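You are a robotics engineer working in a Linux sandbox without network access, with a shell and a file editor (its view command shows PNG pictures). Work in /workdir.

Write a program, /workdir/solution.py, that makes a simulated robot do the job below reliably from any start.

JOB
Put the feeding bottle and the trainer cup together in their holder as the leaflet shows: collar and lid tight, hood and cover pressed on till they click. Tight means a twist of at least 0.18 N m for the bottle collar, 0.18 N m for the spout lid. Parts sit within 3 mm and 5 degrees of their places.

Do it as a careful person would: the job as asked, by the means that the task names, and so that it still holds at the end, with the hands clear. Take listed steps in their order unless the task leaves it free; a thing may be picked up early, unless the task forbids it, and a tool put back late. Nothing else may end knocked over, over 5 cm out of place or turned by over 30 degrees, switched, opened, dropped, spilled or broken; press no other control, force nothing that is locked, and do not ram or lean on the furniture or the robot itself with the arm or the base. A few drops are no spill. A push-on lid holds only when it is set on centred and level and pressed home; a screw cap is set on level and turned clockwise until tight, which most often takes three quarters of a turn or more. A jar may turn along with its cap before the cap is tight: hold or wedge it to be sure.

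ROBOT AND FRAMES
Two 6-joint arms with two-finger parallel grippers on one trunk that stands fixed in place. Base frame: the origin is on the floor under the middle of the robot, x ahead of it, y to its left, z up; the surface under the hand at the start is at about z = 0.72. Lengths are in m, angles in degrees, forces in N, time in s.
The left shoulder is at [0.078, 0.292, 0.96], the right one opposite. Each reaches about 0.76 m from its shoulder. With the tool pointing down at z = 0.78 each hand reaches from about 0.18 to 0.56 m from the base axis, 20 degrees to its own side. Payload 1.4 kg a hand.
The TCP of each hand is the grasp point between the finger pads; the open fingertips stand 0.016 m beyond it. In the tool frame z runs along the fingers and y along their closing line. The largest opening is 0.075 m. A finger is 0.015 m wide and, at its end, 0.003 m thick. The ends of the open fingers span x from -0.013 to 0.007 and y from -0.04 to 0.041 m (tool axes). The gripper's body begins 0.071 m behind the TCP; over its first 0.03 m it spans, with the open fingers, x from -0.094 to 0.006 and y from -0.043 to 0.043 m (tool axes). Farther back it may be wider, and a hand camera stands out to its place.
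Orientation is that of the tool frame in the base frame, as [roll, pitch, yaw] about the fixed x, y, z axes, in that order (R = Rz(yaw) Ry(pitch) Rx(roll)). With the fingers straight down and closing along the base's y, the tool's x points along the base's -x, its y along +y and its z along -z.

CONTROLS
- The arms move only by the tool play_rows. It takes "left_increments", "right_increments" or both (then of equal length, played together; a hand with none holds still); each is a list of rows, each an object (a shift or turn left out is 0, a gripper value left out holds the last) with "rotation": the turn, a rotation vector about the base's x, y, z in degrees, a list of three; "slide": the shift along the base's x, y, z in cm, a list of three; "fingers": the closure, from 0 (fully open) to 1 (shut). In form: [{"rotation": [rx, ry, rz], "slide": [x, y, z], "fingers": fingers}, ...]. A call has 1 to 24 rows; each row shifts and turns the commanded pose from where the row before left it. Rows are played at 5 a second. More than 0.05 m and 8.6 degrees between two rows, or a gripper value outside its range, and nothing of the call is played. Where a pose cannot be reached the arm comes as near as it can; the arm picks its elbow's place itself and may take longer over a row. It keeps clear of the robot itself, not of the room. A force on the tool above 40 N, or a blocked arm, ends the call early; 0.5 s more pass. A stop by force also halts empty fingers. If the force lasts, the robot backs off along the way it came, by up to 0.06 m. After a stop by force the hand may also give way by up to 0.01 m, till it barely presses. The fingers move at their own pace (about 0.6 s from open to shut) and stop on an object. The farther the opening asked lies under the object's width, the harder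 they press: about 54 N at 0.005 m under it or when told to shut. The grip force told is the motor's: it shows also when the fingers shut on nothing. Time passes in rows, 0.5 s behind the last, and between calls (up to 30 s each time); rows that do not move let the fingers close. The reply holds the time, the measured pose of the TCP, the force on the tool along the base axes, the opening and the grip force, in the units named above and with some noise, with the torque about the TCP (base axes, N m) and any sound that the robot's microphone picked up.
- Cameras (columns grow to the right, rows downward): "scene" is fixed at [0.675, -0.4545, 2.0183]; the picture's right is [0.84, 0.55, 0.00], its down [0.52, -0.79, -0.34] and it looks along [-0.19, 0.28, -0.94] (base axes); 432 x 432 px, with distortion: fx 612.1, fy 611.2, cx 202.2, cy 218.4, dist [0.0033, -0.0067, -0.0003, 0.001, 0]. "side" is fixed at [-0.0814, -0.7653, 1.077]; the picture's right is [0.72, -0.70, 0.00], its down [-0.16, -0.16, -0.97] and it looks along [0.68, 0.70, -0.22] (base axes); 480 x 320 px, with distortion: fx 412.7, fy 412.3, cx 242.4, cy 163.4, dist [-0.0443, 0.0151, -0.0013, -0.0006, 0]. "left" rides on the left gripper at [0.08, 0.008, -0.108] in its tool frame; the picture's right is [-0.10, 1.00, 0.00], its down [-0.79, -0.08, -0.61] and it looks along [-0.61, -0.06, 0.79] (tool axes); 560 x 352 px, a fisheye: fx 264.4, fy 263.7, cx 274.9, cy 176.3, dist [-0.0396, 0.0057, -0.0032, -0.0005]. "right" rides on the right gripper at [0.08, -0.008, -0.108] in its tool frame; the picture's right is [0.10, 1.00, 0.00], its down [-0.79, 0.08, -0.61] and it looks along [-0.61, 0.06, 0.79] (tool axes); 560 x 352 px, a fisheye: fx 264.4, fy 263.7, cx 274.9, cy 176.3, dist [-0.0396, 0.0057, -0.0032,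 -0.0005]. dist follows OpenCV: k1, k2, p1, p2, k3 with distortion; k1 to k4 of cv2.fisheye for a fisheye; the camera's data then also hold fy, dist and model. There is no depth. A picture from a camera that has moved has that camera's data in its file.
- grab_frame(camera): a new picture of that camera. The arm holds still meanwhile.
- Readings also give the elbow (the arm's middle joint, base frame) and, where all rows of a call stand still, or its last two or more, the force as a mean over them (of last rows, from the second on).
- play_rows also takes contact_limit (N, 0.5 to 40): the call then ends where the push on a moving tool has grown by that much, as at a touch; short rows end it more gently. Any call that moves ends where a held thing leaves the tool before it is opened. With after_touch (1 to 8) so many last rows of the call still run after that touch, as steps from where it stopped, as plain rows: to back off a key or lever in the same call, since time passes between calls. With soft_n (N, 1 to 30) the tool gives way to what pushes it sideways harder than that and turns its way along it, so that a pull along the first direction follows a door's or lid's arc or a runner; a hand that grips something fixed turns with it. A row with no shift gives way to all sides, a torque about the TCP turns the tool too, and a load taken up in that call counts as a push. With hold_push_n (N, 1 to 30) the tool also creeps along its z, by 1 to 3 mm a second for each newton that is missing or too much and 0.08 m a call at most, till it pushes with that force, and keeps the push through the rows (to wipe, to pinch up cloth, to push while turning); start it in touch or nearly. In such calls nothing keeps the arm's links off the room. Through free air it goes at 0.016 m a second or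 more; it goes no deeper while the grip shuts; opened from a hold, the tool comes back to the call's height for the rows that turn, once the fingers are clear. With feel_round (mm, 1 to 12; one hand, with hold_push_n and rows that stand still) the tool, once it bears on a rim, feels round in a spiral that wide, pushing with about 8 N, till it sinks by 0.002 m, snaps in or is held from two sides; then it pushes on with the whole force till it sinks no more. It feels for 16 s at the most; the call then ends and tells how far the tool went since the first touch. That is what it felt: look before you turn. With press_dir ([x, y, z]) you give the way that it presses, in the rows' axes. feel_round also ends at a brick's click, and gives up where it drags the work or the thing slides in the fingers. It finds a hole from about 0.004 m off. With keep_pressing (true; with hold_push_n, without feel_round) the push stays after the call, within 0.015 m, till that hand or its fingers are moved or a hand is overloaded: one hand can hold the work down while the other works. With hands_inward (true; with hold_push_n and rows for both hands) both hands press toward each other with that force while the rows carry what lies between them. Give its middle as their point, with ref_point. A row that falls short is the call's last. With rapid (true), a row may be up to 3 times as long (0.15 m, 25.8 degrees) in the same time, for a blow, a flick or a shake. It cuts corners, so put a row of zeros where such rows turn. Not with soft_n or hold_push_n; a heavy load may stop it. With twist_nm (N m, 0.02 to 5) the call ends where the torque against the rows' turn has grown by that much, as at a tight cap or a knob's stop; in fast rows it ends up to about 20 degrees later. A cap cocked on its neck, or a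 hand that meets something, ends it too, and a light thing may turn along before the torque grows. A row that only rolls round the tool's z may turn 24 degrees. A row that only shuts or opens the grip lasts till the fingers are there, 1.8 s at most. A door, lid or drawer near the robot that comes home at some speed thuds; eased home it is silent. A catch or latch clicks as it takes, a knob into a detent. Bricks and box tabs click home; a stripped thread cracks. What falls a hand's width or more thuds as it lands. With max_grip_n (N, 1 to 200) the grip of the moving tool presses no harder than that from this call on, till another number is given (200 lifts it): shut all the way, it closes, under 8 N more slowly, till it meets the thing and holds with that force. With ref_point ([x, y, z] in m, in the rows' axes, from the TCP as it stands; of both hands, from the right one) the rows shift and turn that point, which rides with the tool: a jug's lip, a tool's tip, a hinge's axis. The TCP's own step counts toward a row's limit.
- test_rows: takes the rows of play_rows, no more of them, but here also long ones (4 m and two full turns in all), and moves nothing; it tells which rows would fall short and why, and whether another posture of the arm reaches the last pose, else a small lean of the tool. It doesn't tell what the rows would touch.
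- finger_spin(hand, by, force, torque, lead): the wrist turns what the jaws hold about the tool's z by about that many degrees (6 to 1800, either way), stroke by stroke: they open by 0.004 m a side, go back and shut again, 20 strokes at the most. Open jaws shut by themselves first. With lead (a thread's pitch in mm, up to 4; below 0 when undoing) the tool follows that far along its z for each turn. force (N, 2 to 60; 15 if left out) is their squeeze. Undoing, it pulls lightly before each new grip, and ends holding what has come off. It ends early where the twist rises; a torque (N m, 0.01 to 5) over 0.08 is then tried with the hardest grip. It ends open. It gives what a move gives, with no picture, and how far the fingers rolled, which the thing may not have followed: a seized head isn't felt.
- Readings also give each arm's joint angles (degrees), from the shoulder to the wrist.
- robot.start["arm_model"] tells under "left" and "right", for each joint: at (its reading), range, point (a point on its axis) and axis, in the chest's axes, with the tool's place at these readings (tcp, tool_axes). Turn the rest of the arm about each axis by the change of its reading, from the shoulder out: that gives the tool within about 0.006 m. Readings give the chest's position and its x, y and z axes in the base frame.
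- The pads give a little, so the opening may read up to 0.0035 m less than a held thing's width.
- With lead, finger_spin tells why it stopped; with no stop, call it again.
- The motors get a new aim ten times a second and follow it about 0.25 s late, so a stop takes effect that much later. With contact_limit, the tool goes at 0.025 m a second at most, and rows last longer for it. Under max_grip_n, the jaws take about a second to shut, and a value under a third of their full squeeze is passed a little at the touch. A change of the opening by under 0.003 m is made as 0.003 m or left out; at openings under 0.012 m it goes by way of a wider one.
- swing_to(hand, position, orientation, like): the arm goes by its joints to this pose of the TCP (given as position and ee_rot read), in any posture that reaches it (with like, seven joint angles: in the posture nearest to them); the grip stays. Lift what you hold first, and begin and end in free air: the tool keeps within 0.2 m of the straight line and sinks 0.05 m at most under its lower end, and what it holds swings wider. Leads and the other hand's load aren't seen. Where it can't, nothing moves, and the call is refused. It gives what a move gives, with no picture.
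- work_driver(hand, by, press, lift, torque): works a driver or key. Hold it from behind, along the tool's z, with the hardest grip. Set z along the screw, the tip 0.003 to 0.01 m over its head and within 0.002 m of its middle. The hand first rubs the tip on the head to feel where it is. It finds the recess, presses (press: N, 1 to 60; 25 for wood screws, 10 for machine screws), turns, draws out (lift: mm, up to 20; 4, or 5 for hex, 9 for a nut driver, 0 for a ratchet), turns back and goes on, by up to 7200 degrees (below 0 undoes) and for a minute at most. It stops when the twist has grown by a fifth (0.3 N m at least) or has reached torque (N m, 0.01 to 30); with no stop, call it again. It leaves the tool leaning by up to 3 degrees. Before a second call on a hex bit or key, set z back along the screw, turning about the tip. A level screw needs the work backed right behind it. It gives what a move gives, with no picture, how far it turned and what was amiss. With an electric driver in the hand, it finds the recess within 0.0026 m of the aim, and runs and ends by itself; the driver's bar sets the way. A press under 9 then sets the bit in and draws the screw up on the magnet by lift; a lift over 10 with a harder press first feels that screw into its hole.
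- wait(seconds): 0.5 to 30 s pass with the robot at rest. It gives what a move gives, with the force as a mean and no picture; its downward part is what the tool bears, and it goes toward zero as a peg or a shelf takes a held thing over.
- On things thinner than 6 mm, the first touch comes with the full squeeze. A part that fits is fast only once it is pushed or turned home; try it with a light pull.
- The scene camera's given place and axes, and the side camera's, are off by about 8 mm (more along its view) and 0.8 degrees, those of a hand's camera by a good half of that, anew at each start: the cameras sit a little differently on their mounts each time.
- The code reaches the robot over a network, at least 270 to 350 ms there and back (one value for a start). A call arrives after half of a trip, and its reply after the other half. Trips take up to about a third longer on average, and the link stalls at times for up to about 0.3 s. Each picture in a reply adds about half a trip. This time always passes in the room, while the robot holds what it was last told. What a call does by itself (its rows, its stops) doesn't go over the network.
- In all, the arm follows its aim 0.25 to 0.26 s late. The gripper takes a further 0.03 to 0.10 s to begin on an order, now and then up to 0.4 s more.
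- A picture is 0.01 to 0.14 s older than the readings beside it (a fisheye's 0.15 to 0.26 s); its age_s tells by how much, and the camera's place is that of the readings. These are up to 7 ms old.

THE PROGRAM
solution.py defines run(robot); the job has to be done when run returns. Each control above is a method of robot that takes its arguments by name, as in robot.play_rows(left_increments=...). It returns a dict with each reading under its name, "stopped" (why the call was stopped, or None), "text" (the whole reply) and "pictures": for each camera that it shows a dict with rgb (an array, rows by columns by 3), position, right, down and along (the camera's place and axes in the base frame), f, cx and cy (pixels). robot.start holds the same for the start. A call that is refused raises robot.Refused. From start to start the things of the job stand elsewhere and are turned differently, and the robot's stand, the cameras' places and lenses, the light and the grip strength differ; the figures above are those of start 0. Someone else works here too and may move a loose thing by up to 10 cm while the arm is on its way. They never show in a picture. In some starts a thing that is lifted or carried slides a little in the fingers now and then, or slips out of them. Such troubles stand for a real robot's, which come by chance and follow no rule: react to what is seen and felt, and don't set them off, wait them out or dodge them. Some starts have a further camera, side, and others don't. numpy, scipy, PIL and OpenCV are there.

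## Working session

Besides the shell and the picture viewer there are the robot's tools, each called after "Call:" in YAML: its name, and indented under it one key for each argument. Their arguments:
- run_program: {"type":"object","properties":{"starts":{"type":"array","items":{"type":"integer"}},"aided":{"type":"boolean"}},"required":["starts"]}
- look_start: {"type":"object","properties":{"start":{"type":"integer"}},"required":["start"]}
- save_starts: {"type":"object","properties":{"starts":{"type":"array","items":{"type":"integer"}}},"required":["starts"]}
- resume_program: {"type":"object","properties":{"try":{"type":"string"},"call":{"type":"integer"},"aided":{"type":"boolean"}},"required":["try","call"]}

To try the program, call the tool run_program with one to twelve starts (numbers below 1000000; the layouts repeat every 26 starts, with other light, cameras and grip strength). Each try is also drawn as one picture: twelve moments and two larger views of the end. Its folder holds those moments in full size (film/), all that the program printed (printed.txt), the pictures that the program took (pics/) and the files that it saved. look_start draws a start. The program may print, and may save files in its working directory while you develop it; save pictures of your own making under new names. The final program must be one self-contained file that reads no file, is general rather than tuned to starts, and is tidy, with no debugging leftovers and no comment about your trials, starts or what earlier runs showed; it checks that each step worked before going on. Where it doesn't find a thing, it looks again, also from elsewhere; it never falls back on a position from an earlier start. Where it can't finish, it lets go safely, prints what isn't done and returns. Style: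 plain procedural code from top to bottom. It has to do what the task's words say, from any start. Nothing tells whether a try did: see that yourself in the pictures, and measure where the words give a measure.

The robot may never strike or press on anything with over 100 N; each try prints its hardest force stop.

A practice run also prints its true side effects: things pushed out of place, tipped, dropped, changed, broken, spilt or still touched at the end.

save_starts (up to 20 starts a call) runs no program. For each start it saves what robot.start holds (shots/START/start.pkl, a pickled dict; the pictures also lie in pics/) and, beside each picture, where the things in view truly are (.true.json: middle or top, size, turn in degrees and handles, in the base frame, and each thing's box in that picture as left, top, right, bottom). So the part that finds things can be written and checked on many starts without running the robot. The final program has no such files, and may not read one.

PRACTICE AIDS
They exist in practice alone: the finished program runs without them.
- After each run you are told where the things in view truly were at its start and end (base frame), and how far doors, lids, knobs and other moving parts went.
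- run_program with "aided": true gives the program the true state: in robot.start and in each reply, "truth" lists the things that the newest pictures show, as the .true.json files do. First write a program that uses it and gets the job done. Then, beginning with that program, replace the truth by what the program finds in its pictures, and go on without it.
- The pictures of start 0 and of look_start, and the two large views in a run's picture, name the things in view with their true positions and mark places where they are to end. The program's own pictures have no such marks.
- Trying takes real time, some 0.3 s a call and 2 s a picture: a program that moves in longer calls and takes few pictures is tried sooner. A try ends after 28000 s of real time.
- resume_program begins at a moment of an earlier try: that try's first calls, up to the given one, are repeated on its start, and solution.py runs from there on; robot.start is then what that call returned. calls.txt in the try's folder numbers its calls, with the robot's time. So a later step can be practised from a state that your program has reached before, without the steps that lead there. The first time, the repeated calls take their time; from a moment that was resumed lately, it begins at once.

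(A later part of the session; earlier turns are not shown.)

Call:
run_program:
  starts: [1066,1067,1069,1071,1072,1073,1078,1080,1082,1085,1088,1090]
  aided: false

```text
start 1066: the program ran to its end; ended at 1015 s after 606 calls; force stops 0; side effects: none; picture: runs/035_start1066/film.png
truly, at the start (base frame, m): feeding bottle middle [0.534, 0.118, 0.789], turned -90.0 degrees; vent tube middle [0.554, 0.0, 0.77], turned -90.0 degrees; bottle teat middle [0.432, 0.115, 0.746], turned -90.0 degrees; trainer cup middle [0.538, -0.165, 0.77], turned -90.0 degrees; handle ring middle [0.522, -0.258, 0.759], turned 0.0 degrees; bottle collar middle [0.432, 0.198, 0.737], turned -90.0 degrees; bottle hood middle [0.534, 0.202, 0.747], turned -90.0 degrees; spout lid middle [0.432, -0.178, 0.749], turned -90.0 degrees; spout cover middle [0.414, -0.265, 0.742], turned -90.0 degrees; twin holder middle [0.452, -0.03, 0.736], turned -90.0 degrees; drying tray middle [0.482, -0.03, 0.752], turned -90.0 degrees; screwdriver middle [0.58, -0.519, 0.731], turned 84.0 degrees
truly, at the end (base frame, m): feeding bottle middle [0.455, 0.02, 0.794], turned 13.0 degrees; vent tube middle [0.455, 0.02, 0.825], turned 35.0 degrees; bottle teat middle [0.454, 0.02, 0.882], turned -16.0 degrees; trainer cup middle [0.454, -0.082, 0.775], turned 162.0 degrees; handle ring middle [0.454, -0.082, 0.777], turned -92.0 degrees; bottle collar middle [0.455, 0.02, 0.859], turned 155.0 degrees; bottle hood middle [0.455, 0.02, 0.888], turned -73.0 degrees; spout lid middle [0.454, -0.082, 0.826], turned 1.0 degrees; spout cover middle [0.454, -0.082, 0.841], turned -108.0 degrees; screwdriver middle [0.58, -0.519, 0.731], turned 84.0 degrees; screwdriver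 middle [0.618, 0.401, 0.733], turned 42.0 degrees; leaflet middle [0.72, -0.25, 0.853], turned -89.0 degrees; twin holder middle [0.454, -0.031, 0.736], turned -91.0 degrees; drying tray middle [0.482, -0.03, 0.752], turned -90.0 degrees
truly, parts that move: right pink door handle screw turns from 0 (shut) to 720 (open) degrees: 0 at the start, 0 to 0 on the way, 0 at the end; right pink door pivot pin slides from 0 (shut) to 8 (open) mm: -0 at the start, -0 to -0 on the way, -0 at the end; right teal door pivot pin slides from 0 (shut) to 8 (open) mm: -0 at the start, -0 to -0 on the way, -0 at the end; left teal door pivot pin slides from 0 (shut) to 8 (open) mm: -0 at the start, -0 to -0 on the way, -0 at the end; left teal door handle screw turns from 0 (shut) to 720 (open) degrees: -0 at the start, -0 to -0 on the way, -0 at the end; left pink door pivot pin slides from 0 (shut) to 8 (open) mm: -0 at the start, -0 to -0 on the way, -0 at the end; left orange cabinet door turns from 0 (shut) to 150 (open) degrees: 0 at the start, 0 to 0 on the way, 0 at the end; right orange cabinet door turns from 0 (shut) to 150 (open) degrees: 0 at the start, 0 to 0 on the way, 0 at the end
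The collar is tight at a twist of 0.33 N m.
The lid is tight at a twist of 0.24 N m.
The bottle and the cup are put together.

start 1067: the program ran to its end; ended at 1079 s after 634 calls; force stops 0; side effects: none; picture: runs/035_start1067/film.png
truly, at the start (base frame, m): feeding bottle middle [0.534, 0.168, 0.789], turned -90.0 degrees; vent tube middle [0.554, 0.05, 0.77], turned -90.0 degrees; bottle teat middle [0.432, 0.165, 0.746], turned -90.0 degrees; trainer cup middle [0.538, -0.115, 0.77], turned -90.0 degrees; handle ring middle [0.532, -0.277, 0.744], turned -9.0 degrees; bottle collar middle [0.432, 0.248, 0.737], turned -90.0 degrees; bottle hood middle [0.534, 0.252, 0.747], turned -90.0 degrees; spout lid middle [0.432, -0.128, 0.749], turned -90.0 degrees; spout cover middle [0.414, -0.215, 0.742], turned -90.0 degrees; twin holder middle [0.452, 0.02, 0.736], turned -90.0 degrees; drying tray middle [0.482, 0.02, 0.752], turned -90.0 degrees; leaflet middle [0.713, -0.212, 0.853], turned -91.0 degrees; screwdriver middle [0.58, -0.469, 0.731], turned 84.0 degrees
truly, at the end (base frame, m): feeding bottle middle [0.455, 0.069, 0.794], turned 8.0 degrees; vent tube middle [0.455, 0.069, 0.825], turned 31.0 degrees; bottle teat middle [0.455, 0.069, 0.882], turned -11.0 degrees; trainer cup middle [0.455, -0.036, 0.775], turned 45.0 degrees; handle ring middle [0.454, -0.036, 0.777], turned -91.0 degrees; bottle collar middle [0.455, 0.069, 0.859], turned 160.0 degrees; bottle hood middle [0.455, 0.069, 0.888], turned -73.0 degrees; spout lid middle [0.455, -0.036, 0.826], turned -100.0 degrees; spout cover middle [0.455, -0.036, 0.841], turned -59.0 degrees; screwdriver middle [0.58, -0.469, 0.731], turned 84.0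 degrees; right pink door pivot pin middle [0.408, 0.699, 0.866], slid to -0.0 (shut 0.0, open 0.008); screwdriver middle [0.618, 0.451, 0.733], turned 42.0 degrees; leaflet middle [0.713, -0.212, 0.853], turned -91.0 degrees; twin holder middle [0.455, 0.016, 0.736], turned -91.0 degrees; drying tray middle [0.482, 0.019, 0.752], turned -90.0 degrees
truly, parts that move: right pink door pivot pin slides from 0 (shut) to 8 (open) mm: -0 at the start, -0 to -0 on the way, -0 at the end; left teal door pivot pin slides from 0 (shut) to 8 (open) mm: -0 at the start, -0 to -0 on the way, -0 at the end; right teal door handle screw turns from 0 (shut) to 720 (open) degrees: 0 at the start, 0 to 0 on the way, 0 at the end; left teal door handle screw turns from 0 (shut) to 720 (open) degrees: -0 at the start, -0 to -0 on the way, -0 at the end; left pink door pivot pin slides from 0 (shut) to 8 (open) mm: -0 at the start, -0 to -0 on the way, -0 at the end; left orange cabinet door turns from 0 (shut) to 150 (open) degrees: 0 at the start, 0 to 0 on the way, 0 at the end; loose left panel upper front barb slides from 0 (shut) to 4 (open) mm: -0 at the start, -0 to -0 on the way, -0 at the end; left orange door handle screw turns from 0 (shut) to 720 (open) degrees: 0 at the start, 0 to 0 on the way, 0 at the end
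The collar is tight at a twist of 0.25 N m.
Trouble: the cup has been moved.
The lid is tight at a twist of 0.22 N m.
Not done: cup.

start 1069: the program ran to its end; ended at 1089 s after 646 calls; force stops 0; side effects: none; picture: runs/035_start1069/film.png
truly, at the start (base frame, m): feeding bottle middle [0.534, 0.118, 0.789], turned -90.0 degrees; vent tube middle [0.554, 0.0, 0.77], turned -90.0 degrees; bottle teat middle [0.432, 0.115, 0.746], turned -90.0 degrees; trainer cup middle [0.538, -0.165, 0.77], turned -90.0 degrees; handle ring middle [0.52, -0.316, 0.746], turned -132.0 degrees; bottle collar middle [0.432, 0.198, 0.737], turned -90.0 degrees; bottle hood middle [0.534, 0.202, 0.747], turned -90.0 degrees; spout lid middle [0.432, -0.178, 0.749], turned -90.0 degrees; spout cover middle [0.414, -0.265, 0.742], turned -90.0 degrees; twin holder middle [0.452, -0.03, 0.736], turned -90.0 degrees; drying tray middle [0.482, -0.03, 0.752], turned -90.0 degrees; leaflet middle [0.714, -0.242, 0.853], turned -90.0 degrees; screwdriver middle [0.58, -0.519, 0.731], turned 84.0 degrees
truly, at the end (base frame, m): feeding bottle middle [0.453, 0.023, 0.794], turned 10.0 degrees; vent tube middle [0.453, 0.024, 0.825], turned 31.0 degrees; bottle teat middle [0.453, 0.023, 0.882], turned -26.0 degrees; trainer cup middle [0.453, -0.081, 0.775], turned 119.0 degrees; handle ring middle [0.452, -0.081, 0.777], turned 90.0 degrees; bottle collar middle [0.453, 0.023, 0.859], turned 149.0 degrees; bottle hood middle [0.453, 0.023, 0.888], turned -59.0 degrees; spout lid middle [0.453, -0.081, 0.826], turned -78.0 degrees; spout cover middle [0.453, -0.081, 0.841], turned -90.0 degrees; screwdriver middle [0.58, -0.519, 0.731], turned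 84.0 degrees; screwdriver middle [0.618, 0.401, 0.733], turned 42.0 degrees; leaflet middle [0.714, -0.242, 0.853], turned -90.0 degrees; twin holder middle [0.452, -0.03, 0.736], turned -90.0 degrees; drying tray middle [0.482, -0.03, 0.752], turned -90.0 degrees; loose right pink cabinet door middle [0.592, 0.677, 0.855], turned 132.0 degrees
truly, parts that move: right pink door handle screw turns from 0 (shut) to 720 (open) degrees: 0 at the start, 0 to 0 on the way, 0 at the end; left teal door pivot pin slides from 0 (shut) to 8 (open) mm: -0 at the start, -0 to -0 on the way, -0 at the end; left pink door pivot pin slides from 0 (shut) to 8 (open) mm: -0 at the start, -0 to -0 on the way, -0 at the end; left orange cabinet door turns from 0 (shut) to 150 (open) degrees: 0 at the start, 0 to 0 on the way, 0 at the end; loose left panel upper front barb slides from 0 (shut) to 4 (open) mm: -0 at the start, -0 to -0 on the way, -0 at the end; loose right panel upper rear barb slides from 0 (shut) to 4 (open) mm: -0 at the start, -0 to -0 on the way, -0 at the end; right pink door pivot pin slides from 0 (shut) to 8 (open) mm: -0 at the start, -0 to -0 on the way, -0 at the end; left orange door handle screw turns from 0 (shut) to 720 (open) degrees: 0 at the start, 0 to 0 on the way, 0 at the end
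The collar is tight at a twist of 0.26 N m.
Trouble: the ring is not where it was.
The lid is tight at a twist of 0.31 N m.
The bottle and the cup are put together.

start 1071: the program ran to its end; ended at 1140 s after 707 calls; force stops 0; side effects: none; picture: runs/035_start1071/film.png
truly, at the start (base frame, m): feeding bottle middle [0.534, 0.218, 0.789], turned -90.0 degrees; vent tube middle [0.554, 0.1, 0.77], turned -90.0 degrees; bottle teat middle [0.432, 0.215, 0.746], turned -90.0 degrees; trainer cup middle [0.538, -0.065, 0.77], turned -90.0 degrees; handle ring middle [0.356, -0.024, 0.744], turned 84.0 degrees; bottle collar middle [0.432, 0.298, 0.737], turned -90.0 degrees; bottle hood middle [0.534, 0.302, 0.747], turned -90.0 degrees; spout lid middle [0.432, -0.078, 0.749], turned -90.0 degrees; spout cover middle [0.414, -0.165, 0.742], turned -90.0 degrees; twin holder middle [0.452, 0.07, 0.736], turned -90.0 degrees; drying tray middle [0.482, 0.07, 0.752], turned -90.0 degrees; leaflet middle [0.713, -0.16, 0.853], turned -88.0 degrees; screwdriver middle [0.58, -0.419, 0.731], turned 84.0 degrees
truly, at the end (base frame, m): feeding bottle middle [0.454, 0.119, 0.794], turned -113.0 degrees; vent tube middle [0.453, 0.119, 0.825], turned -84.0 degrees; bottle teat middle [0.454, 0.119, 0.882], turned -137.0 degrees; trainer cup middle [0.451, 0.015, 0.775], turned 124.0 degrees; handle ring middle [0.451, 0.015, 0.777], turned -92.0 degrees; bottle collar middle [0.454, 0.119, 0.859], turned -22.0 degrees; bottle hood middle [0.454, 0.119, 0.888], turned -66.0 degrees; spout lid middle [0.451, 0.015, 0.826], turned -53.0 degrees; spout cover middle [0.451, 0.015, 0.841], turned -107.0 degrees; screwdriver middle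 [0.58, -0.419, 0.731], turned 84.0 degrees; screwdriver middle [0.618, 0.501, 0.733], turned 42.0 degrees; leaflet middle [0.713, -0.16, 0.853], turned -88.0 degrees; twin holder middle [0.453, 0.066, 0.736], turned -92.0 degrees; drying tray middle [0.482, 0.069, 0.752], turned -90.0 degrees; loose right pink cabinet door middle [0.592, 0.777, 0.855], turned 132.0 degrees
truly, parts that move: left pink door pivot pin slides from 0 (shut) to 8 (open) mm: -0 at the start, -0 to -0 on the way, -0 at the end; left teal door pivot pin slides from 0 (shut) to 8 (open) mm: -0 at the start, -0 to -0 on the way, -0 at the end; left teal door handle screw turns from 0 (shut) to 720 (open) degrees: -0 at the start, -0 to -0 on the way, -0 at the end; left orange cabinet door turns from 0 (shut) to 150 (open) degrees: 0 at the start, 0 to 0 on the way, 0 at the end; loose left panel upper front barb slides from 0 (shut) to 4 (open) mm: -0 at the start, -0 to -0 on the way, -0 at the end; right orange cabinet door turns from 0 (shut) to 150 (open) degrees: 0 at the start, 0 to 0 on the way, 0 at the end; left orange door handle screw turns from 0 (shut) to 720 (open) degrees: 0 at the start, 0 to 0 on the way, 0 at the end; loose right panel upper rear barb slides from 0 (shut) to 4 (open) mm: -0 at the start, -0 to -0 on the way, -0 at the end
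The collar is tight at a twist of 0.37 N m.
The lid is tight at a twist of 0.25 N m.
The bottle and the cup are put together.

start 1072: the program ran to its end; ended at 1042 s after 640 calls; force stops 0; side effects: none; picture: runs/035_start1072/film.png
truly, at the start (base frame, m): feeding bottle middle [0.584, 0.168, 0.789], turned -90.0 degrees; vent tube middle [0.604, 0.05, 0.77], turned -90.0 degrees; bottle teat middle [0.482, 0.165, 0.746], turned -90.0 degrees; trainer cup middle [0.588, -0.115, 0.77], turned -90.0 degrees; handle ring middle [0.572, -0.208, 0.759], turned 0.0 degrees; bottle collar middle [0.482, 0.248, 0.737], turned -90.0 degrees; bottle hood middle [0.584, 0.252, 0.747], turned -90.0 degrees; spout lid middle [0.482, -0.128, 0.749], turned -90.0 degrees; spout cover middle [0.464, -0.215, 0.742], turned -90.0 degrees; twin holder middle [0.502, 0.02, 0.736], turned -90.0 degrees; drying tray middle [0.532, 0.02, 0.752], turned -90.0 degrees; screwdriver middle [0.63, -0.469, 0.731], turned 84.0 degrees; cabinet top panel middle [0.284, -0.815, 0.74], turned -94.0 degrees
truly, at the end (base frame, m): feeding bottle middle [0.504, 0.071, 0.794], turned 0.0 degrees; vent tube middle [0.504, 0.071, 0.825], turned 40.0 degrees; bottle teat middle [0.504, 0.071, 0.882], turned -23.0 degrees; trainer cup middle [0.502, -0.034, 0.775], turned -172.0 degrees; handle ring middle [0.502, -0.034, 0.777], turned -91.0 degrees; bottle collar middle [0.504, 0.071, 0.859], turned 106.0 degrees; bottle hood middle [0.504, 0.071, 0.888], turned -71.0 degrees; spout lid middle [0.502, -0.034, 0.826], turned -18.0 degrees; spout cover middle [0.502, -0.034, 0.841], turned -77.0 degrees; screwdriver middle [0.63, -0.469, 0.731], turned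 84.0 degrees; screwdriver middle [0.668, 0.451, 0.733], turned 42.0 degrees
truly, parts that move: right pink door pivot pin slides from 0 (shut) to 8 (open) mm: -0 at the start, -0 to -0 on the way, -0 at the end; left teal door pivot pin slides from 0 (shut) to 8 (open) mm: -0 at the start, -0 to -0 on the way, -0 at the end; left teal door handle screw turns from 0 (shut) to 720 (open) degrees: -0 at the start, -0 to -0 on the way, -0 at the end; left pink door pivot pin slides from 0 (shut) to 8 (open) mm: -0 at the start, -0 to -0 on the way, -0 at the end; left orange cabinet door turns from 0 (shut) to 150 (open) degrees: 0 at the start, 0 to 0 on the way, 0 at the end; loose left panel upper front barb slides from 0 (shut) to 4 (open) mm: -0 at the start, -0 to -0 on the way, -0 at the end; loose right panel upper rear barb slides from 0 (shut) to 4 (open) mm: -0 at the start, -0 to -0 on the way, -0 at the end; left orange door handle screw turns from 0 (shut) to 720 (open) degrees: 0 at the start, 0 to 0 on the way, 0 at the end
Trouble: the collar has been moved.
The collar is tight at a twist of 0.32 N m.
The lid is tight at a twist of 0.25 N m.
The bottle and the cup are put together.

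start 1073: the program ran to its end; ended at 1028 s after 639 calls; force stops 0; side effects: none; picture: runs/035_start1073/film.png
truly, at the start (base frame, m): feeding bottle middle [0.584, 0.168, 0.789], turned -90.0 degrees; vent tube middle [0.604, 0.05, 0.77], turned -90.0 degrees; bottle teat middle [0.482, 0.165, 0.746], turned -90.0 degrees; trainer cup middle [0.588, -0.115, 0.77], turned -90.0 degrees; handle ring middle [0.572, -0.208, 0.759], turned 0.0 degrees; bottle collar middle [0.482, 0.248, 0.737], turned -90.0 degrees; bottle hood middle [0.584, 0.252, 0.747], turned -90.0 degrees; spout lid middle [0.482, -0.128, 0.749], turned -90.0 degrees; spout cover middle [0.464, -0.215, 0.742], turned -90.0 degrees; screwdriver middle [0.63, -0.468, 0.731], turned 84.0 degrees; twin holder middle [0.502, 0.02, 0.736], turned -90.0 degrees; cabinet top panel middle [0.284, -0.815, 0.74], turned -94.0 degrees; drying tray middle [0.532, 0.02, 0.752], turned -90.0 degrees
truly, at the end (base frame, m): feeding bottle middle [0.503, 0.071, 0.794], turned 23.0 degrees; vent tube middle [0.502, 0.072, 0.825], turned 45.0 degrees; bottle teat middle [0.503, 0.072, 0.882], turned -8.0 degrees; trainer cup middle [0.502, -0.032, 0.775], turned -164.0 degrees; handle ring middle [0.502, -0.032, 0.777], turned -90.0 degrees; bottle collar middle [0.503, 0.071, 0.859], turned 158.0 degrees; bottle hood middle [0.503, 0.071, 0.888], turned -72.0 degrees; spout lid middle [0.502, -0.032, 0.826], turned -8.0 degrees; spout cover middle [0.502, -0.032, 0.841], turned -63.0 degrees; screwdriver middle [0.63, -0.468, 0.731], turned 84.0 degrees; right pink door pivot pin middle [0.458, 0.7, 0.866], slid to -0.0 (shut 0.0, open 0.008); screwdriver middle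 [0.668, 0.451, 0.733], turned 42.0 degrees
truly, parts that move: right pink door handle screw turns from 0 (shut) to 720 (open) degrees: 0 at the start, 0 to 0 on the way, 0 at the end; right pink door pivot pin slides from 0 (shut) to 8 (open) mm: -0 at the start, -0 to -0 on the way, -0 at the end; left teal door pivot pin slides from 0 (shut) to 8 (open) mm: -0 at the start, -0 to -0 on the way, -0 at the end; left teal door handle screw turns from 0 (shut) to 720 (open) degrees: -0 at the start, -0 to -0 on the way, -0 at the end; left pink door pivot pin slides from 0 (shut) to 8 (open) mm: -0 at the start, -0 to -0 on the way, -0 at the end; left orange cabinet door turns from 0 (shut) to 150 (open) degrees: 0 at the start, 0 to 0 on the way, 0 at the end; loose left panel upper front barb slides from 0 (shut) to 4 (open) mm: -0 at the start, -0 to -0 on the way, -0 at the end; loose right panel upper rear barb slides from 0 (shut) to 4 (open) mm: -0 at the start, -0 to -0 on the way, -0 at the end
The collar is tight at a twist of 0.23 N m.
The lid is tight at a twist of 0.33 N m.
The bottle and the cup are put together.

start 1078: the program ran to its end; ended at 1236 s after 766 calls; force stops 0; side effects: none; picture: runs/035_start1078/film.png
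truly, at the start (base frame, m): feeding bottle middle [0.584, 0.168, 0.789], turned -90.0 degrees; vent tube middle [0.604, 0.05, 0.77], turned -90.0 degrees; bottle teat middle [0.482, 0.165, 0.746], turned -90.0 degrees; trainer cup middle [0.588, -0.115, 0.77], turned -90.0 degrees; handle ring middle [0.572, -0.208, 0.759], turned 0.0 degrees; bottle collar middle [0.482, 0.248, 0.737], turned -90.0 degrees; bottle hood middle [0.584, 0.252, 0.747], turned -90.0 degrees; spout lid middle [0.482, -0.128, 0.749], turned -90.0 degrees; spout cover middle [0.464, -0.215, 0.742], turned -90.0 degrees; left teal door pivot pin middle [0.604, 0.547, 0.733], slid to -0.0 (shut 0.0, open 0.008); loose right pink cabinet door middle [0.642, 0.727, 0.855], turned 132.0 degrees; twin holder middle [0.502, 0.02, 0.736], turned -90.0 degrees; screwdriver middle [0.668, 0.451, 0.733], turned 42.0 degrees; drying tray middle [0.532, 0.02, 0.752], turned -90.0 degrees
truly, at the end (base frame, m): feeding bottle middle [0.502, 0.068, 0.794], turned -1.0 degrees; vent tube middle [0.502, 0.067, 0.825], turned 38.0 degrees; bottle teat middle [0.502, 0.067, 0.882], turned -24.0 degrees; trainer cup middle [0.496, -0.037, 0.775], turned 161.0 degrees; handle ring middle [0.496, -0.037, 0.777], turned -92.0 degrees; bottle collar middle [0.502, 0.068, 0.859], turned 154.0 degrees; bottle hood middle [0.502, 0.068, 0.888], turned -90.0 degrees; spout lid middle [0.496, -0.037, 0.826], turned 15.0 degrees; spout cover middle [0.496, -0.037, 0.841], turned -17.0 degrees; screwdriver middle [0.63, -0.469, 0.731], turned 84.0 degrees; left teal door pivot pin middle [0.604, 0.547, 0.733], slid to -0.0 (shut 0.0, open 0.008); screwdriver middle [0.668, 0.451, 0.733], turned 42.0 degrees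; twin holder middle [0.499, 0.016, 0.736], turned -92.0 degrees
truly, parts that move: left teal door pivot pin slides from 0 (shut) to 8 (open) mm: -0 at the start, -0 to -0 on the way, -0 at the end; left pink door pivot pin slides from 0 (shut) to 8 (open) mm: -0 at the start, -0 to -0 on the way, -0 at the end; left orange cabinet door turns from 0 (shut) to 150 (open) degrees: 0 at the start, 0 to 0 on the way, 0 at the end; loose left panel upper front barb slides from 0 (shut) to 4 (open) mm: -0 at the start, -0 to -0 on the way, -0 at the end; loose right panel upper rear barb slides from 0 (shut) to 4 (open) mm: -0 at the start, -0 to -0 on the way, -0 at the end; right orange cabinet door turns from 0 (shut) to 150 (open) degrees: 0 at the start, 0 to 0 on the way, 0 at the end; left orange door handle screw turns from 0 (shut) to 720 (open) degrees: 0 at the start, 0 to 0 on the way, 0 at the end; right orange door handle screw turns from 0 (shut) to 720 (open) degrees: 0 at the start, 0 to 0 on the way, 0 at the end
The collar is tight at a twist of 0.32 N m.
Trouble: the hood does not click.
The lid is tight at a twist of 0.23 N m.
The bottle and the cup are put together.

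start 1080: the program ran to its end; ended at 759 s after 437 calls; force stops 0; side effects: none; picture: runs/035_start1080/film.png
truly, at the start (base frame, m): feeding bottle middle [0.534, 0.218, 0.789], turned -90.0 degrees; vent tube middle [0.554, 0.1, 0.77], turned -90.0 degrees; bottle teat middle [0.432, 0.215, 0.746], turned -90.0 degrees; trainer cup middle [0.538, -0.065, 0.77], turned -90.0 degrees; handle ring middle [0.523, -0.219, 0.746], turned 43.0 degrees; bottle collar middle [0.432, 0.298, 0.737], turned -90.0 degrees; bottle hood middle [0.534, 0.302, 0.747], turned -90.0 degrees; spout lid middle [0.432, -0.078, 0.749], turned -90.0 degrees; spout cover middle [0.414, -0.165, 0.742], turned -90.0 degrees; twin holder middle [0.452, 0.07, 0.736], turned -90.0 degrees; drying tray middle [0.482, 0.07, 0.752], turned -90.0 degrees; screwdriver middle [0.58, -0.419, 0.731], turned 84.0 degrees; cabinet top panel middle [0.234, -0.765, 0.74], turned -94.0 degrees
truly, at the end (base frame, m): feeding bottle middle [0.451, 0.121, 0.794], turned 9.0 degrees; vent tube middle [0.451, 0.121, 0.825], turned 36.0 degrees; bottle teat middle [0.451, 0.121, 0.882], turned -17.0 degrees; trainer cup middle [0.451, 0.016, 0.775], turned -121.0 degrees; handle ring middle [0.514, -0.019, 0.753], turned 18.0 degrees; bottle collar middle [0.451, 0.121, 0.859], turned 156.0 degrees; bottle hood middle [0.451, 0.121, 0.888], turned -59.0 degrees; spout lid middle [0.432, -0.078, 0.749], turned -90.0 degrees; spout cover middle [0.414, -0.165, 0.742], turned -90.0 degrees; screwdriver middle [0.58, -0.419, 0.731], turned 84.0 degrees; screwdriver middle [0.618, 0.501, 0.733], turned 42.0 degrees; leaflet middle [0.716, -0.161, 0.853], turned -93.0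 degrees; twin holder middle [0.451, 0.069, 0.736], turned -90.0 degrees; drying tray middle [0.482, 0.07, 0.752], turned -90.0 degrees; loose right pink cabinet door middle [0.592, 0.777, 0.855], turned 132.0 degrees
truly, parts that move: left teal door pivot pin slides from 0 (shut) to 8 (open) mm: -0 at the start, -0 to -0 on the way, -0 at the end; left teal door handle screw turns from 0 (shut) to 720 (open) degrees: -0 at the start, -0 to -0 on the way, -0 at the end; left pink door pivot pin slides from 0 (shut) to 8 (open) mm: -0 at the start, -0 to -0 on the way, -0 at the end; left orange cabinet door turns from 0 (shut) to 150 (open) degrees: 0 at the start, 0 to 0 on the way, 0 at the end; loose left panel upper front barb slides from 0 (shut) to 4 (open) mm: -0 at the start, -0 to -0 on the way, -0 at the end; loose right panel upper rear barb slides from 0 (shut) to 4 (open) mm: -0 at the start, -0 to -0 on the way, -0 at the end; right orange cabinet door turns from 0 (shut) to 150 (open) degrees: 0 at the start, 0 to 0 on the way, 0 at the end; left orange door handle screw turns from 0 (shut) to 720 (open) degrees: 0 at the start, 0 to 0 on the way, 0 at the end
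The collar is tight at a twist of 0.23 N m.
Trouble: the ring is not where it was.
Trouble: the ring has slipped out of the fingers.
Trouble: no hand can take the ring.
Trouble: no hand can take the ring.
Trouble: no hand can take the ring.
Trouble: no hand can take the ring.
Trouble: no hand can take the ring.
Trouble: no hand can take the ring.
Trouble: no hand can take the ring.
Trouble: no hand can take the ring.
Not done: ring, lid, cover.

start 1082: the program ran to its end; ended at 1146 s after 652 calls; force stops 0; side effects: none; picture: runs/035_start1082/film.png
truly, at the start (base frame, m): feeding bottle middle [0.534, 0.168, 0.789], turned -90.0 degrees; vent tube middle [0.554, 0.05, 0.77], turned -90.0 degrees; bottle teat middle [0.432, 0.165, 0.746], turned -90.0 degrees; trainer cup middle [0.538, -0.115, 0.77], turned -90.0 degrees; handle ring middle [0.521, -0.272, 0.746], turned 126.0 degrees; bottle collar middle [0.432, 0.248, 0.737], turned -90.0 degrees; bottle hood middle [0.534, 0.252, 0.747], turned -90.0 degrees; spout lid middle [0.432, -0.128, 0.749], turned -90.0 degrees; spout cover middle [0.414, -0.215, 0.742], turned -90.0 degrees; screwdriver middle [0.58, -0.469, 0.731], turned 84.0 degrees; cabinet top panel middle [0.234, -0.815, 0.74], turned -94.0 degrees; left teal door pivot pin middle [0.554, 0.547, 0.733], slid to -0.0 (shut 0.0, open 0.008); screwdriver middle [0.618, 0.451, 0.733], turned 42.0 degrees
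truly, at the end (base frame, m): feeding bottle middle [0.452, 0.071, 0.794], turned -118.0 degrees; vent tube middle [0.452, 0.071, 0.825], turned -83.0 degrees; bottle teat middle [0.452, 0.071, 0.882], turned -144.0 degrees; trainer cup middle [0.453, -0.033, 0.775], turned -150.0 degrees; handle ring middle [0.453, -0.032, 0.777], turned 88.0 degrees; bottle collar middle [0.452, 0.071, 0.859], turned 31.0 degrees; bottle hood middle [0.452, 0.072, 0.888], turned -68.0 degrees; spout lid middle [0.453, -0.033, 0.826], turned 43.0 degrees; spout cover middle [0.453, -0.033, 0.841], turned -62.0 degrees; screwdriver middle [0.58, -0.469, 0.731], turned 84.0 degrees; screwdriver middle [0.618, 0.451, 0.733], turned 42.0 degrees; left teal door pivot pin middle [0.554, 0.547, 0.733], slid to -0.0 (shut 0.0, open 0.008); leaflet middle [0.715, -0.21, 0.853], turned -90.0 degrees; drying tray middle [0.482, 0.02, 0.752], turned -90.0 degrees; twin holder middle [0.453, 0.019, 0.736], turned -90.0 degrees; loose right pink cabinet door middle [0.592, 0.727, 0.855], turned 132.0 degrees
truly, parts that move: left teal door pivot pin slides from 0 (shut) to 8 (open) mm: -0 at the start, -0 to -0 on the way, -0 at the end; left teal door handle screw turns from 0 (shut) to 720 (open) degrees: -0 at the start, -0 to -0 on the way, -0 at the end; left pink door pivot pin slides from 0 (shut) to 8 (open) mm: -0 at the start, -0 to -0 on the way, -0 at the end; left orange cabinet door turns from 0 (shut) to 150 (open) degrees: 0 at the start, 0 to 0 on the way, 0 at the end; loose left panel upper front barb slides from 0 (shut) to 4 (open) mm: -0 at the start, -0 to -0 on the way, -0 at the end; right orange cabinet door turns from 0 (shut) to 150 (open) degrees: 0 at the start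, 0 to 0 on the way, 0 at the end; left orange door handle screw turns from 0 (shut) to 720 (open) degrees: 0 at the start, 0 to 0 on the way, 0 at the end; loose right panel upper rear barb slides from 0 (shut) to 4 (open) mm: -0 at the start, -0 to -0 on the way, -0 at the end
The collar is tight at a twist of 0.26 N m.
Trouble: the ring is not where it was.
The lid is tight at a twist of 0.28 N m.
The bottle and the cup are put together.

start 1085: the program ran to its end; ended at 1006 s after 604 calls; force stops 0; side effects: none; picture: runs/035_start1085/film.png
truly, at the start (base frame, m): feeding bottle middle [0.534, 0.268, 0.789], turned -90.0 degrees; vent tube middle [0.554, 0.15, 0.77], turned -90.0 degrees; bottle teat middle [0.432, 0.265, 0.746], turned -90.0 degrees; trainer cup middle [0.538, -0.015, 0.77], turned -90.0 degrees; handle ring middle [0.522, -0.108, 0.759], turned 0.0 degrees; bottle collar middle [0.432, 0.348, 0.737], turned -90.0 degrees; bottle hood middle [0.534, 0.352, 0.747], turned -90.0 degrees; spout lid middle [0.432, -0.028, 0.749], turned -90.0 degrees; spout cover middle [0.414, -0.115, 0.742], turned -90.0 degrees; screwdriver middle [0.58, -0.369, 0.731], turned 84.0 degrees; twin holder middle [0.452, 0.12, 0.736], turned -90.0 degrees; cabinet top panel middle [0.234, -0.715, 0.74], turned -94.0 degrees; drying tray middle [0.482, 0.12, 0.752], turned -90.0 degrees
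truly, at the end (base frame, m): feeding bottle middle [0.454, 0.172, 0.794], turned 19.0 degrees; vent tube middle [0.453, 0.172, 0.825], turned 65.0 degrees; bottle teat middle [0.453, 0.172, 0.882], turned 6.0 degrees; trainer cup middle [0.453, 0.067, 0.775], turned 166.0 degrees; handle ring middle [0.453, 0.068, 0.777], turned -90.0 degrees; bottle collar middle [0.453, 0.172, 0.859], turned 64.0 degrees; bottle hood middle [0.453, 0.172, 0.888], turned -158.0 degrees; spout lid middle [0.453, 0.067, 0.826], turned -52.0 degrees; spout cover middle [0.453, 0.067, 0.841], turned -94.0 degrees; screwdriver middle [0.58, -0.369, 0.731], turned 84.0 degrees; screwdriver middle [0.618, 0.551, 0.733], turned 42.0 degrees; leaflet middle [0.715, -0.11, 0.853], turned -90.0 degrees; twin holder middle [0.453, 0.119, 0.736], turned -91.0 degrees; drying tray middle [0.482, 0.12, 0.752], turned -90.0 degrees; loose right pink cabinet door middle [0.592, 0.827, 0.855], turned 132.0 degrees
truly, parts that move: right pink door handle screw turns from 0 (shut) to 720 (open) degrees: 0 at the start, 0 to 0 on the way, 0 at the end; left teal door pivot pin slides from 0 (shut) to 8 (open) mm: -0 at the start, -0 to -0 on the way, -0 at the end; left teal door handle screw turns from 0 (shut) to 720 (open) degrees: -0 at the start, -0 to -0 on the way, -0 at the end; left pink door pivot pin slides from 0 (shut) to 8 (open) mm: -0 at the start, -0 to -0 on the way, -0 at the end; left orange cabinet door turns from 0 (shut) to 150 (open) degrees: 0 at the start, 0 to 0 on the way, 0 at the end; left orange door handle screw turns from 0 (shut) to 720 (open) degrees: 0 at the start, 0 to 0 on the way, 0 at the end; right orange cabinet door turns from 0 (shut) to 150 (open) degrees: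 0 at the start, 0 to 0 on the way, 0 at the end; right pink door pivot pin slides from 0 (shut) to 8 (open) mm: -0 at the start, -0 to -0 on the way, -0 at the end
The collar is tight at a twist of 0.30 N m.
The lid is tight at a twist of 0.29 N m.
The bottle and the cup are put together.

start 1088: the program ran to its end; ended at 1075 s after 625 calls; force stops 0; side effects: none; picture: runs/035_start1088/film.png
truly, at the start (base frame, m): feeding bottle middle [0.534, 0.268, 0.789], turned -90.0 degrees; vent tube middle [0.554, 0.15, 0.77], turned -90.0 degrees; bottle teat middle [0.432, 0.265, 0.746], turned -90.0 degrees; trainer cup middle [0.538, -0.015, 0.77], turned -90.0 degrees; handle ring middle [0.522, -0.108, 0.759], turned 0.0 degrees; bottle collar middle [0.432, 0.348, 0.737], turned -90.0 degrees; bottle hood middle [0.534, 0.352, 0.747], turned -90.0 degrees; spout lid middle [0.432, -0.028, 0.749], turned -90.0 degrees; spout cover middle [0.414, -0.115, 0.742], turned -90.0 degrees; twin holder middle [0.452, 0.12, 0.736], turned -90.0 degrees; drying tray middle [0.482, 0.12, 0.752], turned -90.0 degrees; screwdriver middle [0.58, -0.369, 0.731], turned 84.0 degrees; cabinet top panel middle [0.234, -0.715, 0.74], turned -94.0 degrees; screwdriver middle [0.618, 0.551, 0.733], turned 42.0 degrees
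truly, at the end (base frame, m): feeding bottle middle [0.456, 0.171, 0.794], turned 26.0 degrees; vent tube middle [0.457, 0.172, 0.825], turned 70.0 degrees; bottle teat middle [0.457, 0.172, 0.882], turned 5.0 degrees; trainer cup middle [0.455, 0.068, 0.775], turned -12.0 degrees; handle ring middle [0.455, 0.068, 0.777], turned 90.0 degrees; bottle collar middle [0.456, 0.171, 0.859], turned 108.0 degrees; bottle hood middle [0.456, 0.171, 0.888], turned -152.0 degrees; spout lid middle [0.455, 0.068, 0.826], turned 134.0 degrees; spout cover middle [0.455, 0.068, 0.841], turned -46.0 degrees; screwdriver middle [0.58, -0.369, 0.731], turned 84.0 degrees; screwdriver middle [0.618, 0.551, 0.733], turned 42.0 degrees; leaflet middle [0.715, -0.11, 0.853], turned -90.0 degrees; drying tray middle [0.483, 0.12, 0.752], turned -90.0 degrees; twin holder middle [0.455, 0.12, 0.736], turned -91.0 degrees; loose right pink cabinet door middle [0.592, 0.827, 0.855], turned 132.0 degrees
truly, parts that move: right pink door handle screw turns from 0 (shut) to 720 (open) degrees: 0 at the start, 0 to 0 on the way, 0 at the end; left teal door pivot pin slides from 0 (shut) to 8 (open) mm: -0 at the start, -0 to -0 on the way, -0 at the end; left teal door handle screw turns from 0 (shut) to 720 (open) degrees: -0 at the start, -0 to -0 on the way, -0 at the end; left pink door pivot pin slides from 0 (shut) to 8 (open) mm: -0 at the start, -0 to -0 on the way, -0 at the end; left orange cabinet door turns from 0 (shut) to 150 (open) degrees: 0 at the start, 0 to 0 on the way, 0 at the end; left orange door handle screw turns from 0 (shut) to 720 (open) degrees: 0 at the start, 0 to 0 on the way, 0 at the end; right orange cabinet door turns from 0 (shut) to 150 (open) degrees: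 0 at the start, 0 to 0 on the way, 0 at the end; right orange door handle screw turns from 0 (shut) to 720 (open) degrees: 0 at the start, 0 to 0 on the way, 0 at the end
The collar is tight at a twist of 0.25 N m.
The lid is tight at a twist of 0.35 N m.
The bottle and the cup are put together.

start 1090: the program ran to its end; ended at 1144 s after 685 calls; force stops 0; side effects: none; picture: runs/035_start1090/film.png
truly, at the start (base frame, m): feeding bottle middle [0.534, 0.268, 0.789], turned -90.0 degrees; vent tube middle [0.554, 0.15, 0.77], turned -90.0 degrees; bottle teat middle [0.432, 0.265, 0.746], turned -90.0 degrees; trainer cup middle [0.538, -0.015, 0.77], turned -90.0 degrees; handle ring middle [0.522, -0.108, 0.759], turned 0.0 degrees; bottle collar middle [0.432, 0.348, 0.737], turned -90.0 degrees; bottle hood middle [0.534, 0.352, 0.747], turned -90.0 degrees; spout lid middle [0.432, -0.028, 0.749], turned -90.0 degrees; spout cover middle [0.414, -0.115, 0.742], turned -90.0 degrees; twin holder middle [0.452, 0.12, 0.736], turned -90.0 degrees; drying tray middle [0.482, 0.12, 0.752], turned -90.0 degrees; leaflet middle [0.715, -0.11, 0.853], turned -90.0 degrees; screwdriver middle [0.58, -0.368, 0.731], turned 84.0 degrees
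truly, at the end (base frame, m): feeding bottle middle [0.453, 0.166, 0.794], turned 17.0 degrees; bottle teat middle [0.453, 0.166, 0.882], turned -11.0 degrees; trainer cup middle [0.45, 0.061, 0.775], turned 161.0 degrees; handle ring middle [0.45, 0.062, 0.777], turned -90.0 degrees; bottle collar middle [0.453, 0.166, 0.859], turned 67.0 degrees; bottle hood middle [0.453, 0.166, 0.888], turned -159.0 degrees; spout lid middle [0.45, 0.062, 0.826], turned -61.0 degrees; spout cover middle [0.45, 0.062, 0.841], turned -60.0 degrees; screwdriver middle [0.58, -0.368, 0.731], turned 84.0 degrees; screwdriver middle [0.618, 0.551, 0.733], turned 42.0 degrees; left teal door pivot pin middle [0.554, 0.647, 0.733], slid to -0.0 (shut 0.0, open 0.008); leaflet middle [0.715, -0.11, 0.853], turned -90.0 degrees; twin holder middle [0.451, 0.114, 0.736], turned -92.0 degrees; drying tray middle [0.482, 0.119, 0.752], turned -90.0 degrees
truly, parts that move: left teal door pivot pin slides from 0 (shut) to 8 (open) mm: -0 at the start, -0 to -0 on the way, -0 at the end; left teal door handle screw turns from 0 (shut) to 720 (open) degrees: -0 at the start, -0 to -0 on the way, -0 at the end; left pink door pivot pin slides from 0 (shut) to 8 (open) mm: -0 at the start, -0 to -0 on the way, -0 at the end; left orange cabinet door turns from 0 (shut) to 150 (open) degrees: 0 at the start, 0 to 0 on the way, 0 at the end; right orange cabinet door turns from 0 (shut) to 150 (open) degrees: 0 at the start, 0 to 0 on the way, 0 at the end; left orange door handle screw turns from 0 (shut) to 720 (open) degrees: 0 at the start, 0 to 0 on the way, 0 at the end
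The collar is tight at a twist of 0.27 N m.
The lid is tight at a twist of 0.26 N m.
The bottle and the cup are put together.
```

```bash
cd /workdir && cmp solution.py tmp/final_v2.py && echo same && ls runs/035_start1080 runs/035_start1080/pics | head -30 && ls runs/035_start1080/pics | wc -l && tail -30 runs/035_start1080/calls.txt | cut -c1-200
```

```text
same
runs/035_start1080:
calls.txt
film
film.png
pics
printed.txt
solution.py

runs/035_start1080/pics:
000_left.json
000_left.png
000_right.json
000_right.png
000_scene.json
000_scene.png
000_side.json
000_side.png
002_left.json
002_left.png
005_right.json
005_right.png
006_scene.json
006_scene.png
010_left.json
010_left.png
012_left.json
012_left.png
016_right.json
016_right.png
019_right.json
272
408 696.4 s play_rows
409 700.4 s play_rows
410 701.7 s play_rows
411 705.1 s play_rows
412 706.1 s play_rows
413 709.6 s play_rows
414 710.0 s grab_frame
415 716.4 s play_rows
416 716.7 s grab_frame
417 725.8 s play_rows
418 726.8 s play_rows
419 727.1 s grab_frame
420 729.3 s play_rows
421 730.9 s play_rows
422 734.4 s play_rows
423 735.4 s play_rows
424 737.2 s play_rows
425 738.8 s play_rows
426 740.5 s play_rows
427 742.2 s play_rows
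428 743.9 s play_rows
429 745.5 s play_rows
430 747.4 s play_rows
431 749.0 s play_rows
432 750.7 s play_rows
433 752.3 s play_rows
434 754.1 s play_rows
435 755.7 s play_rows
436 757.5 s play_rows
437 759.1 s play_rows
```

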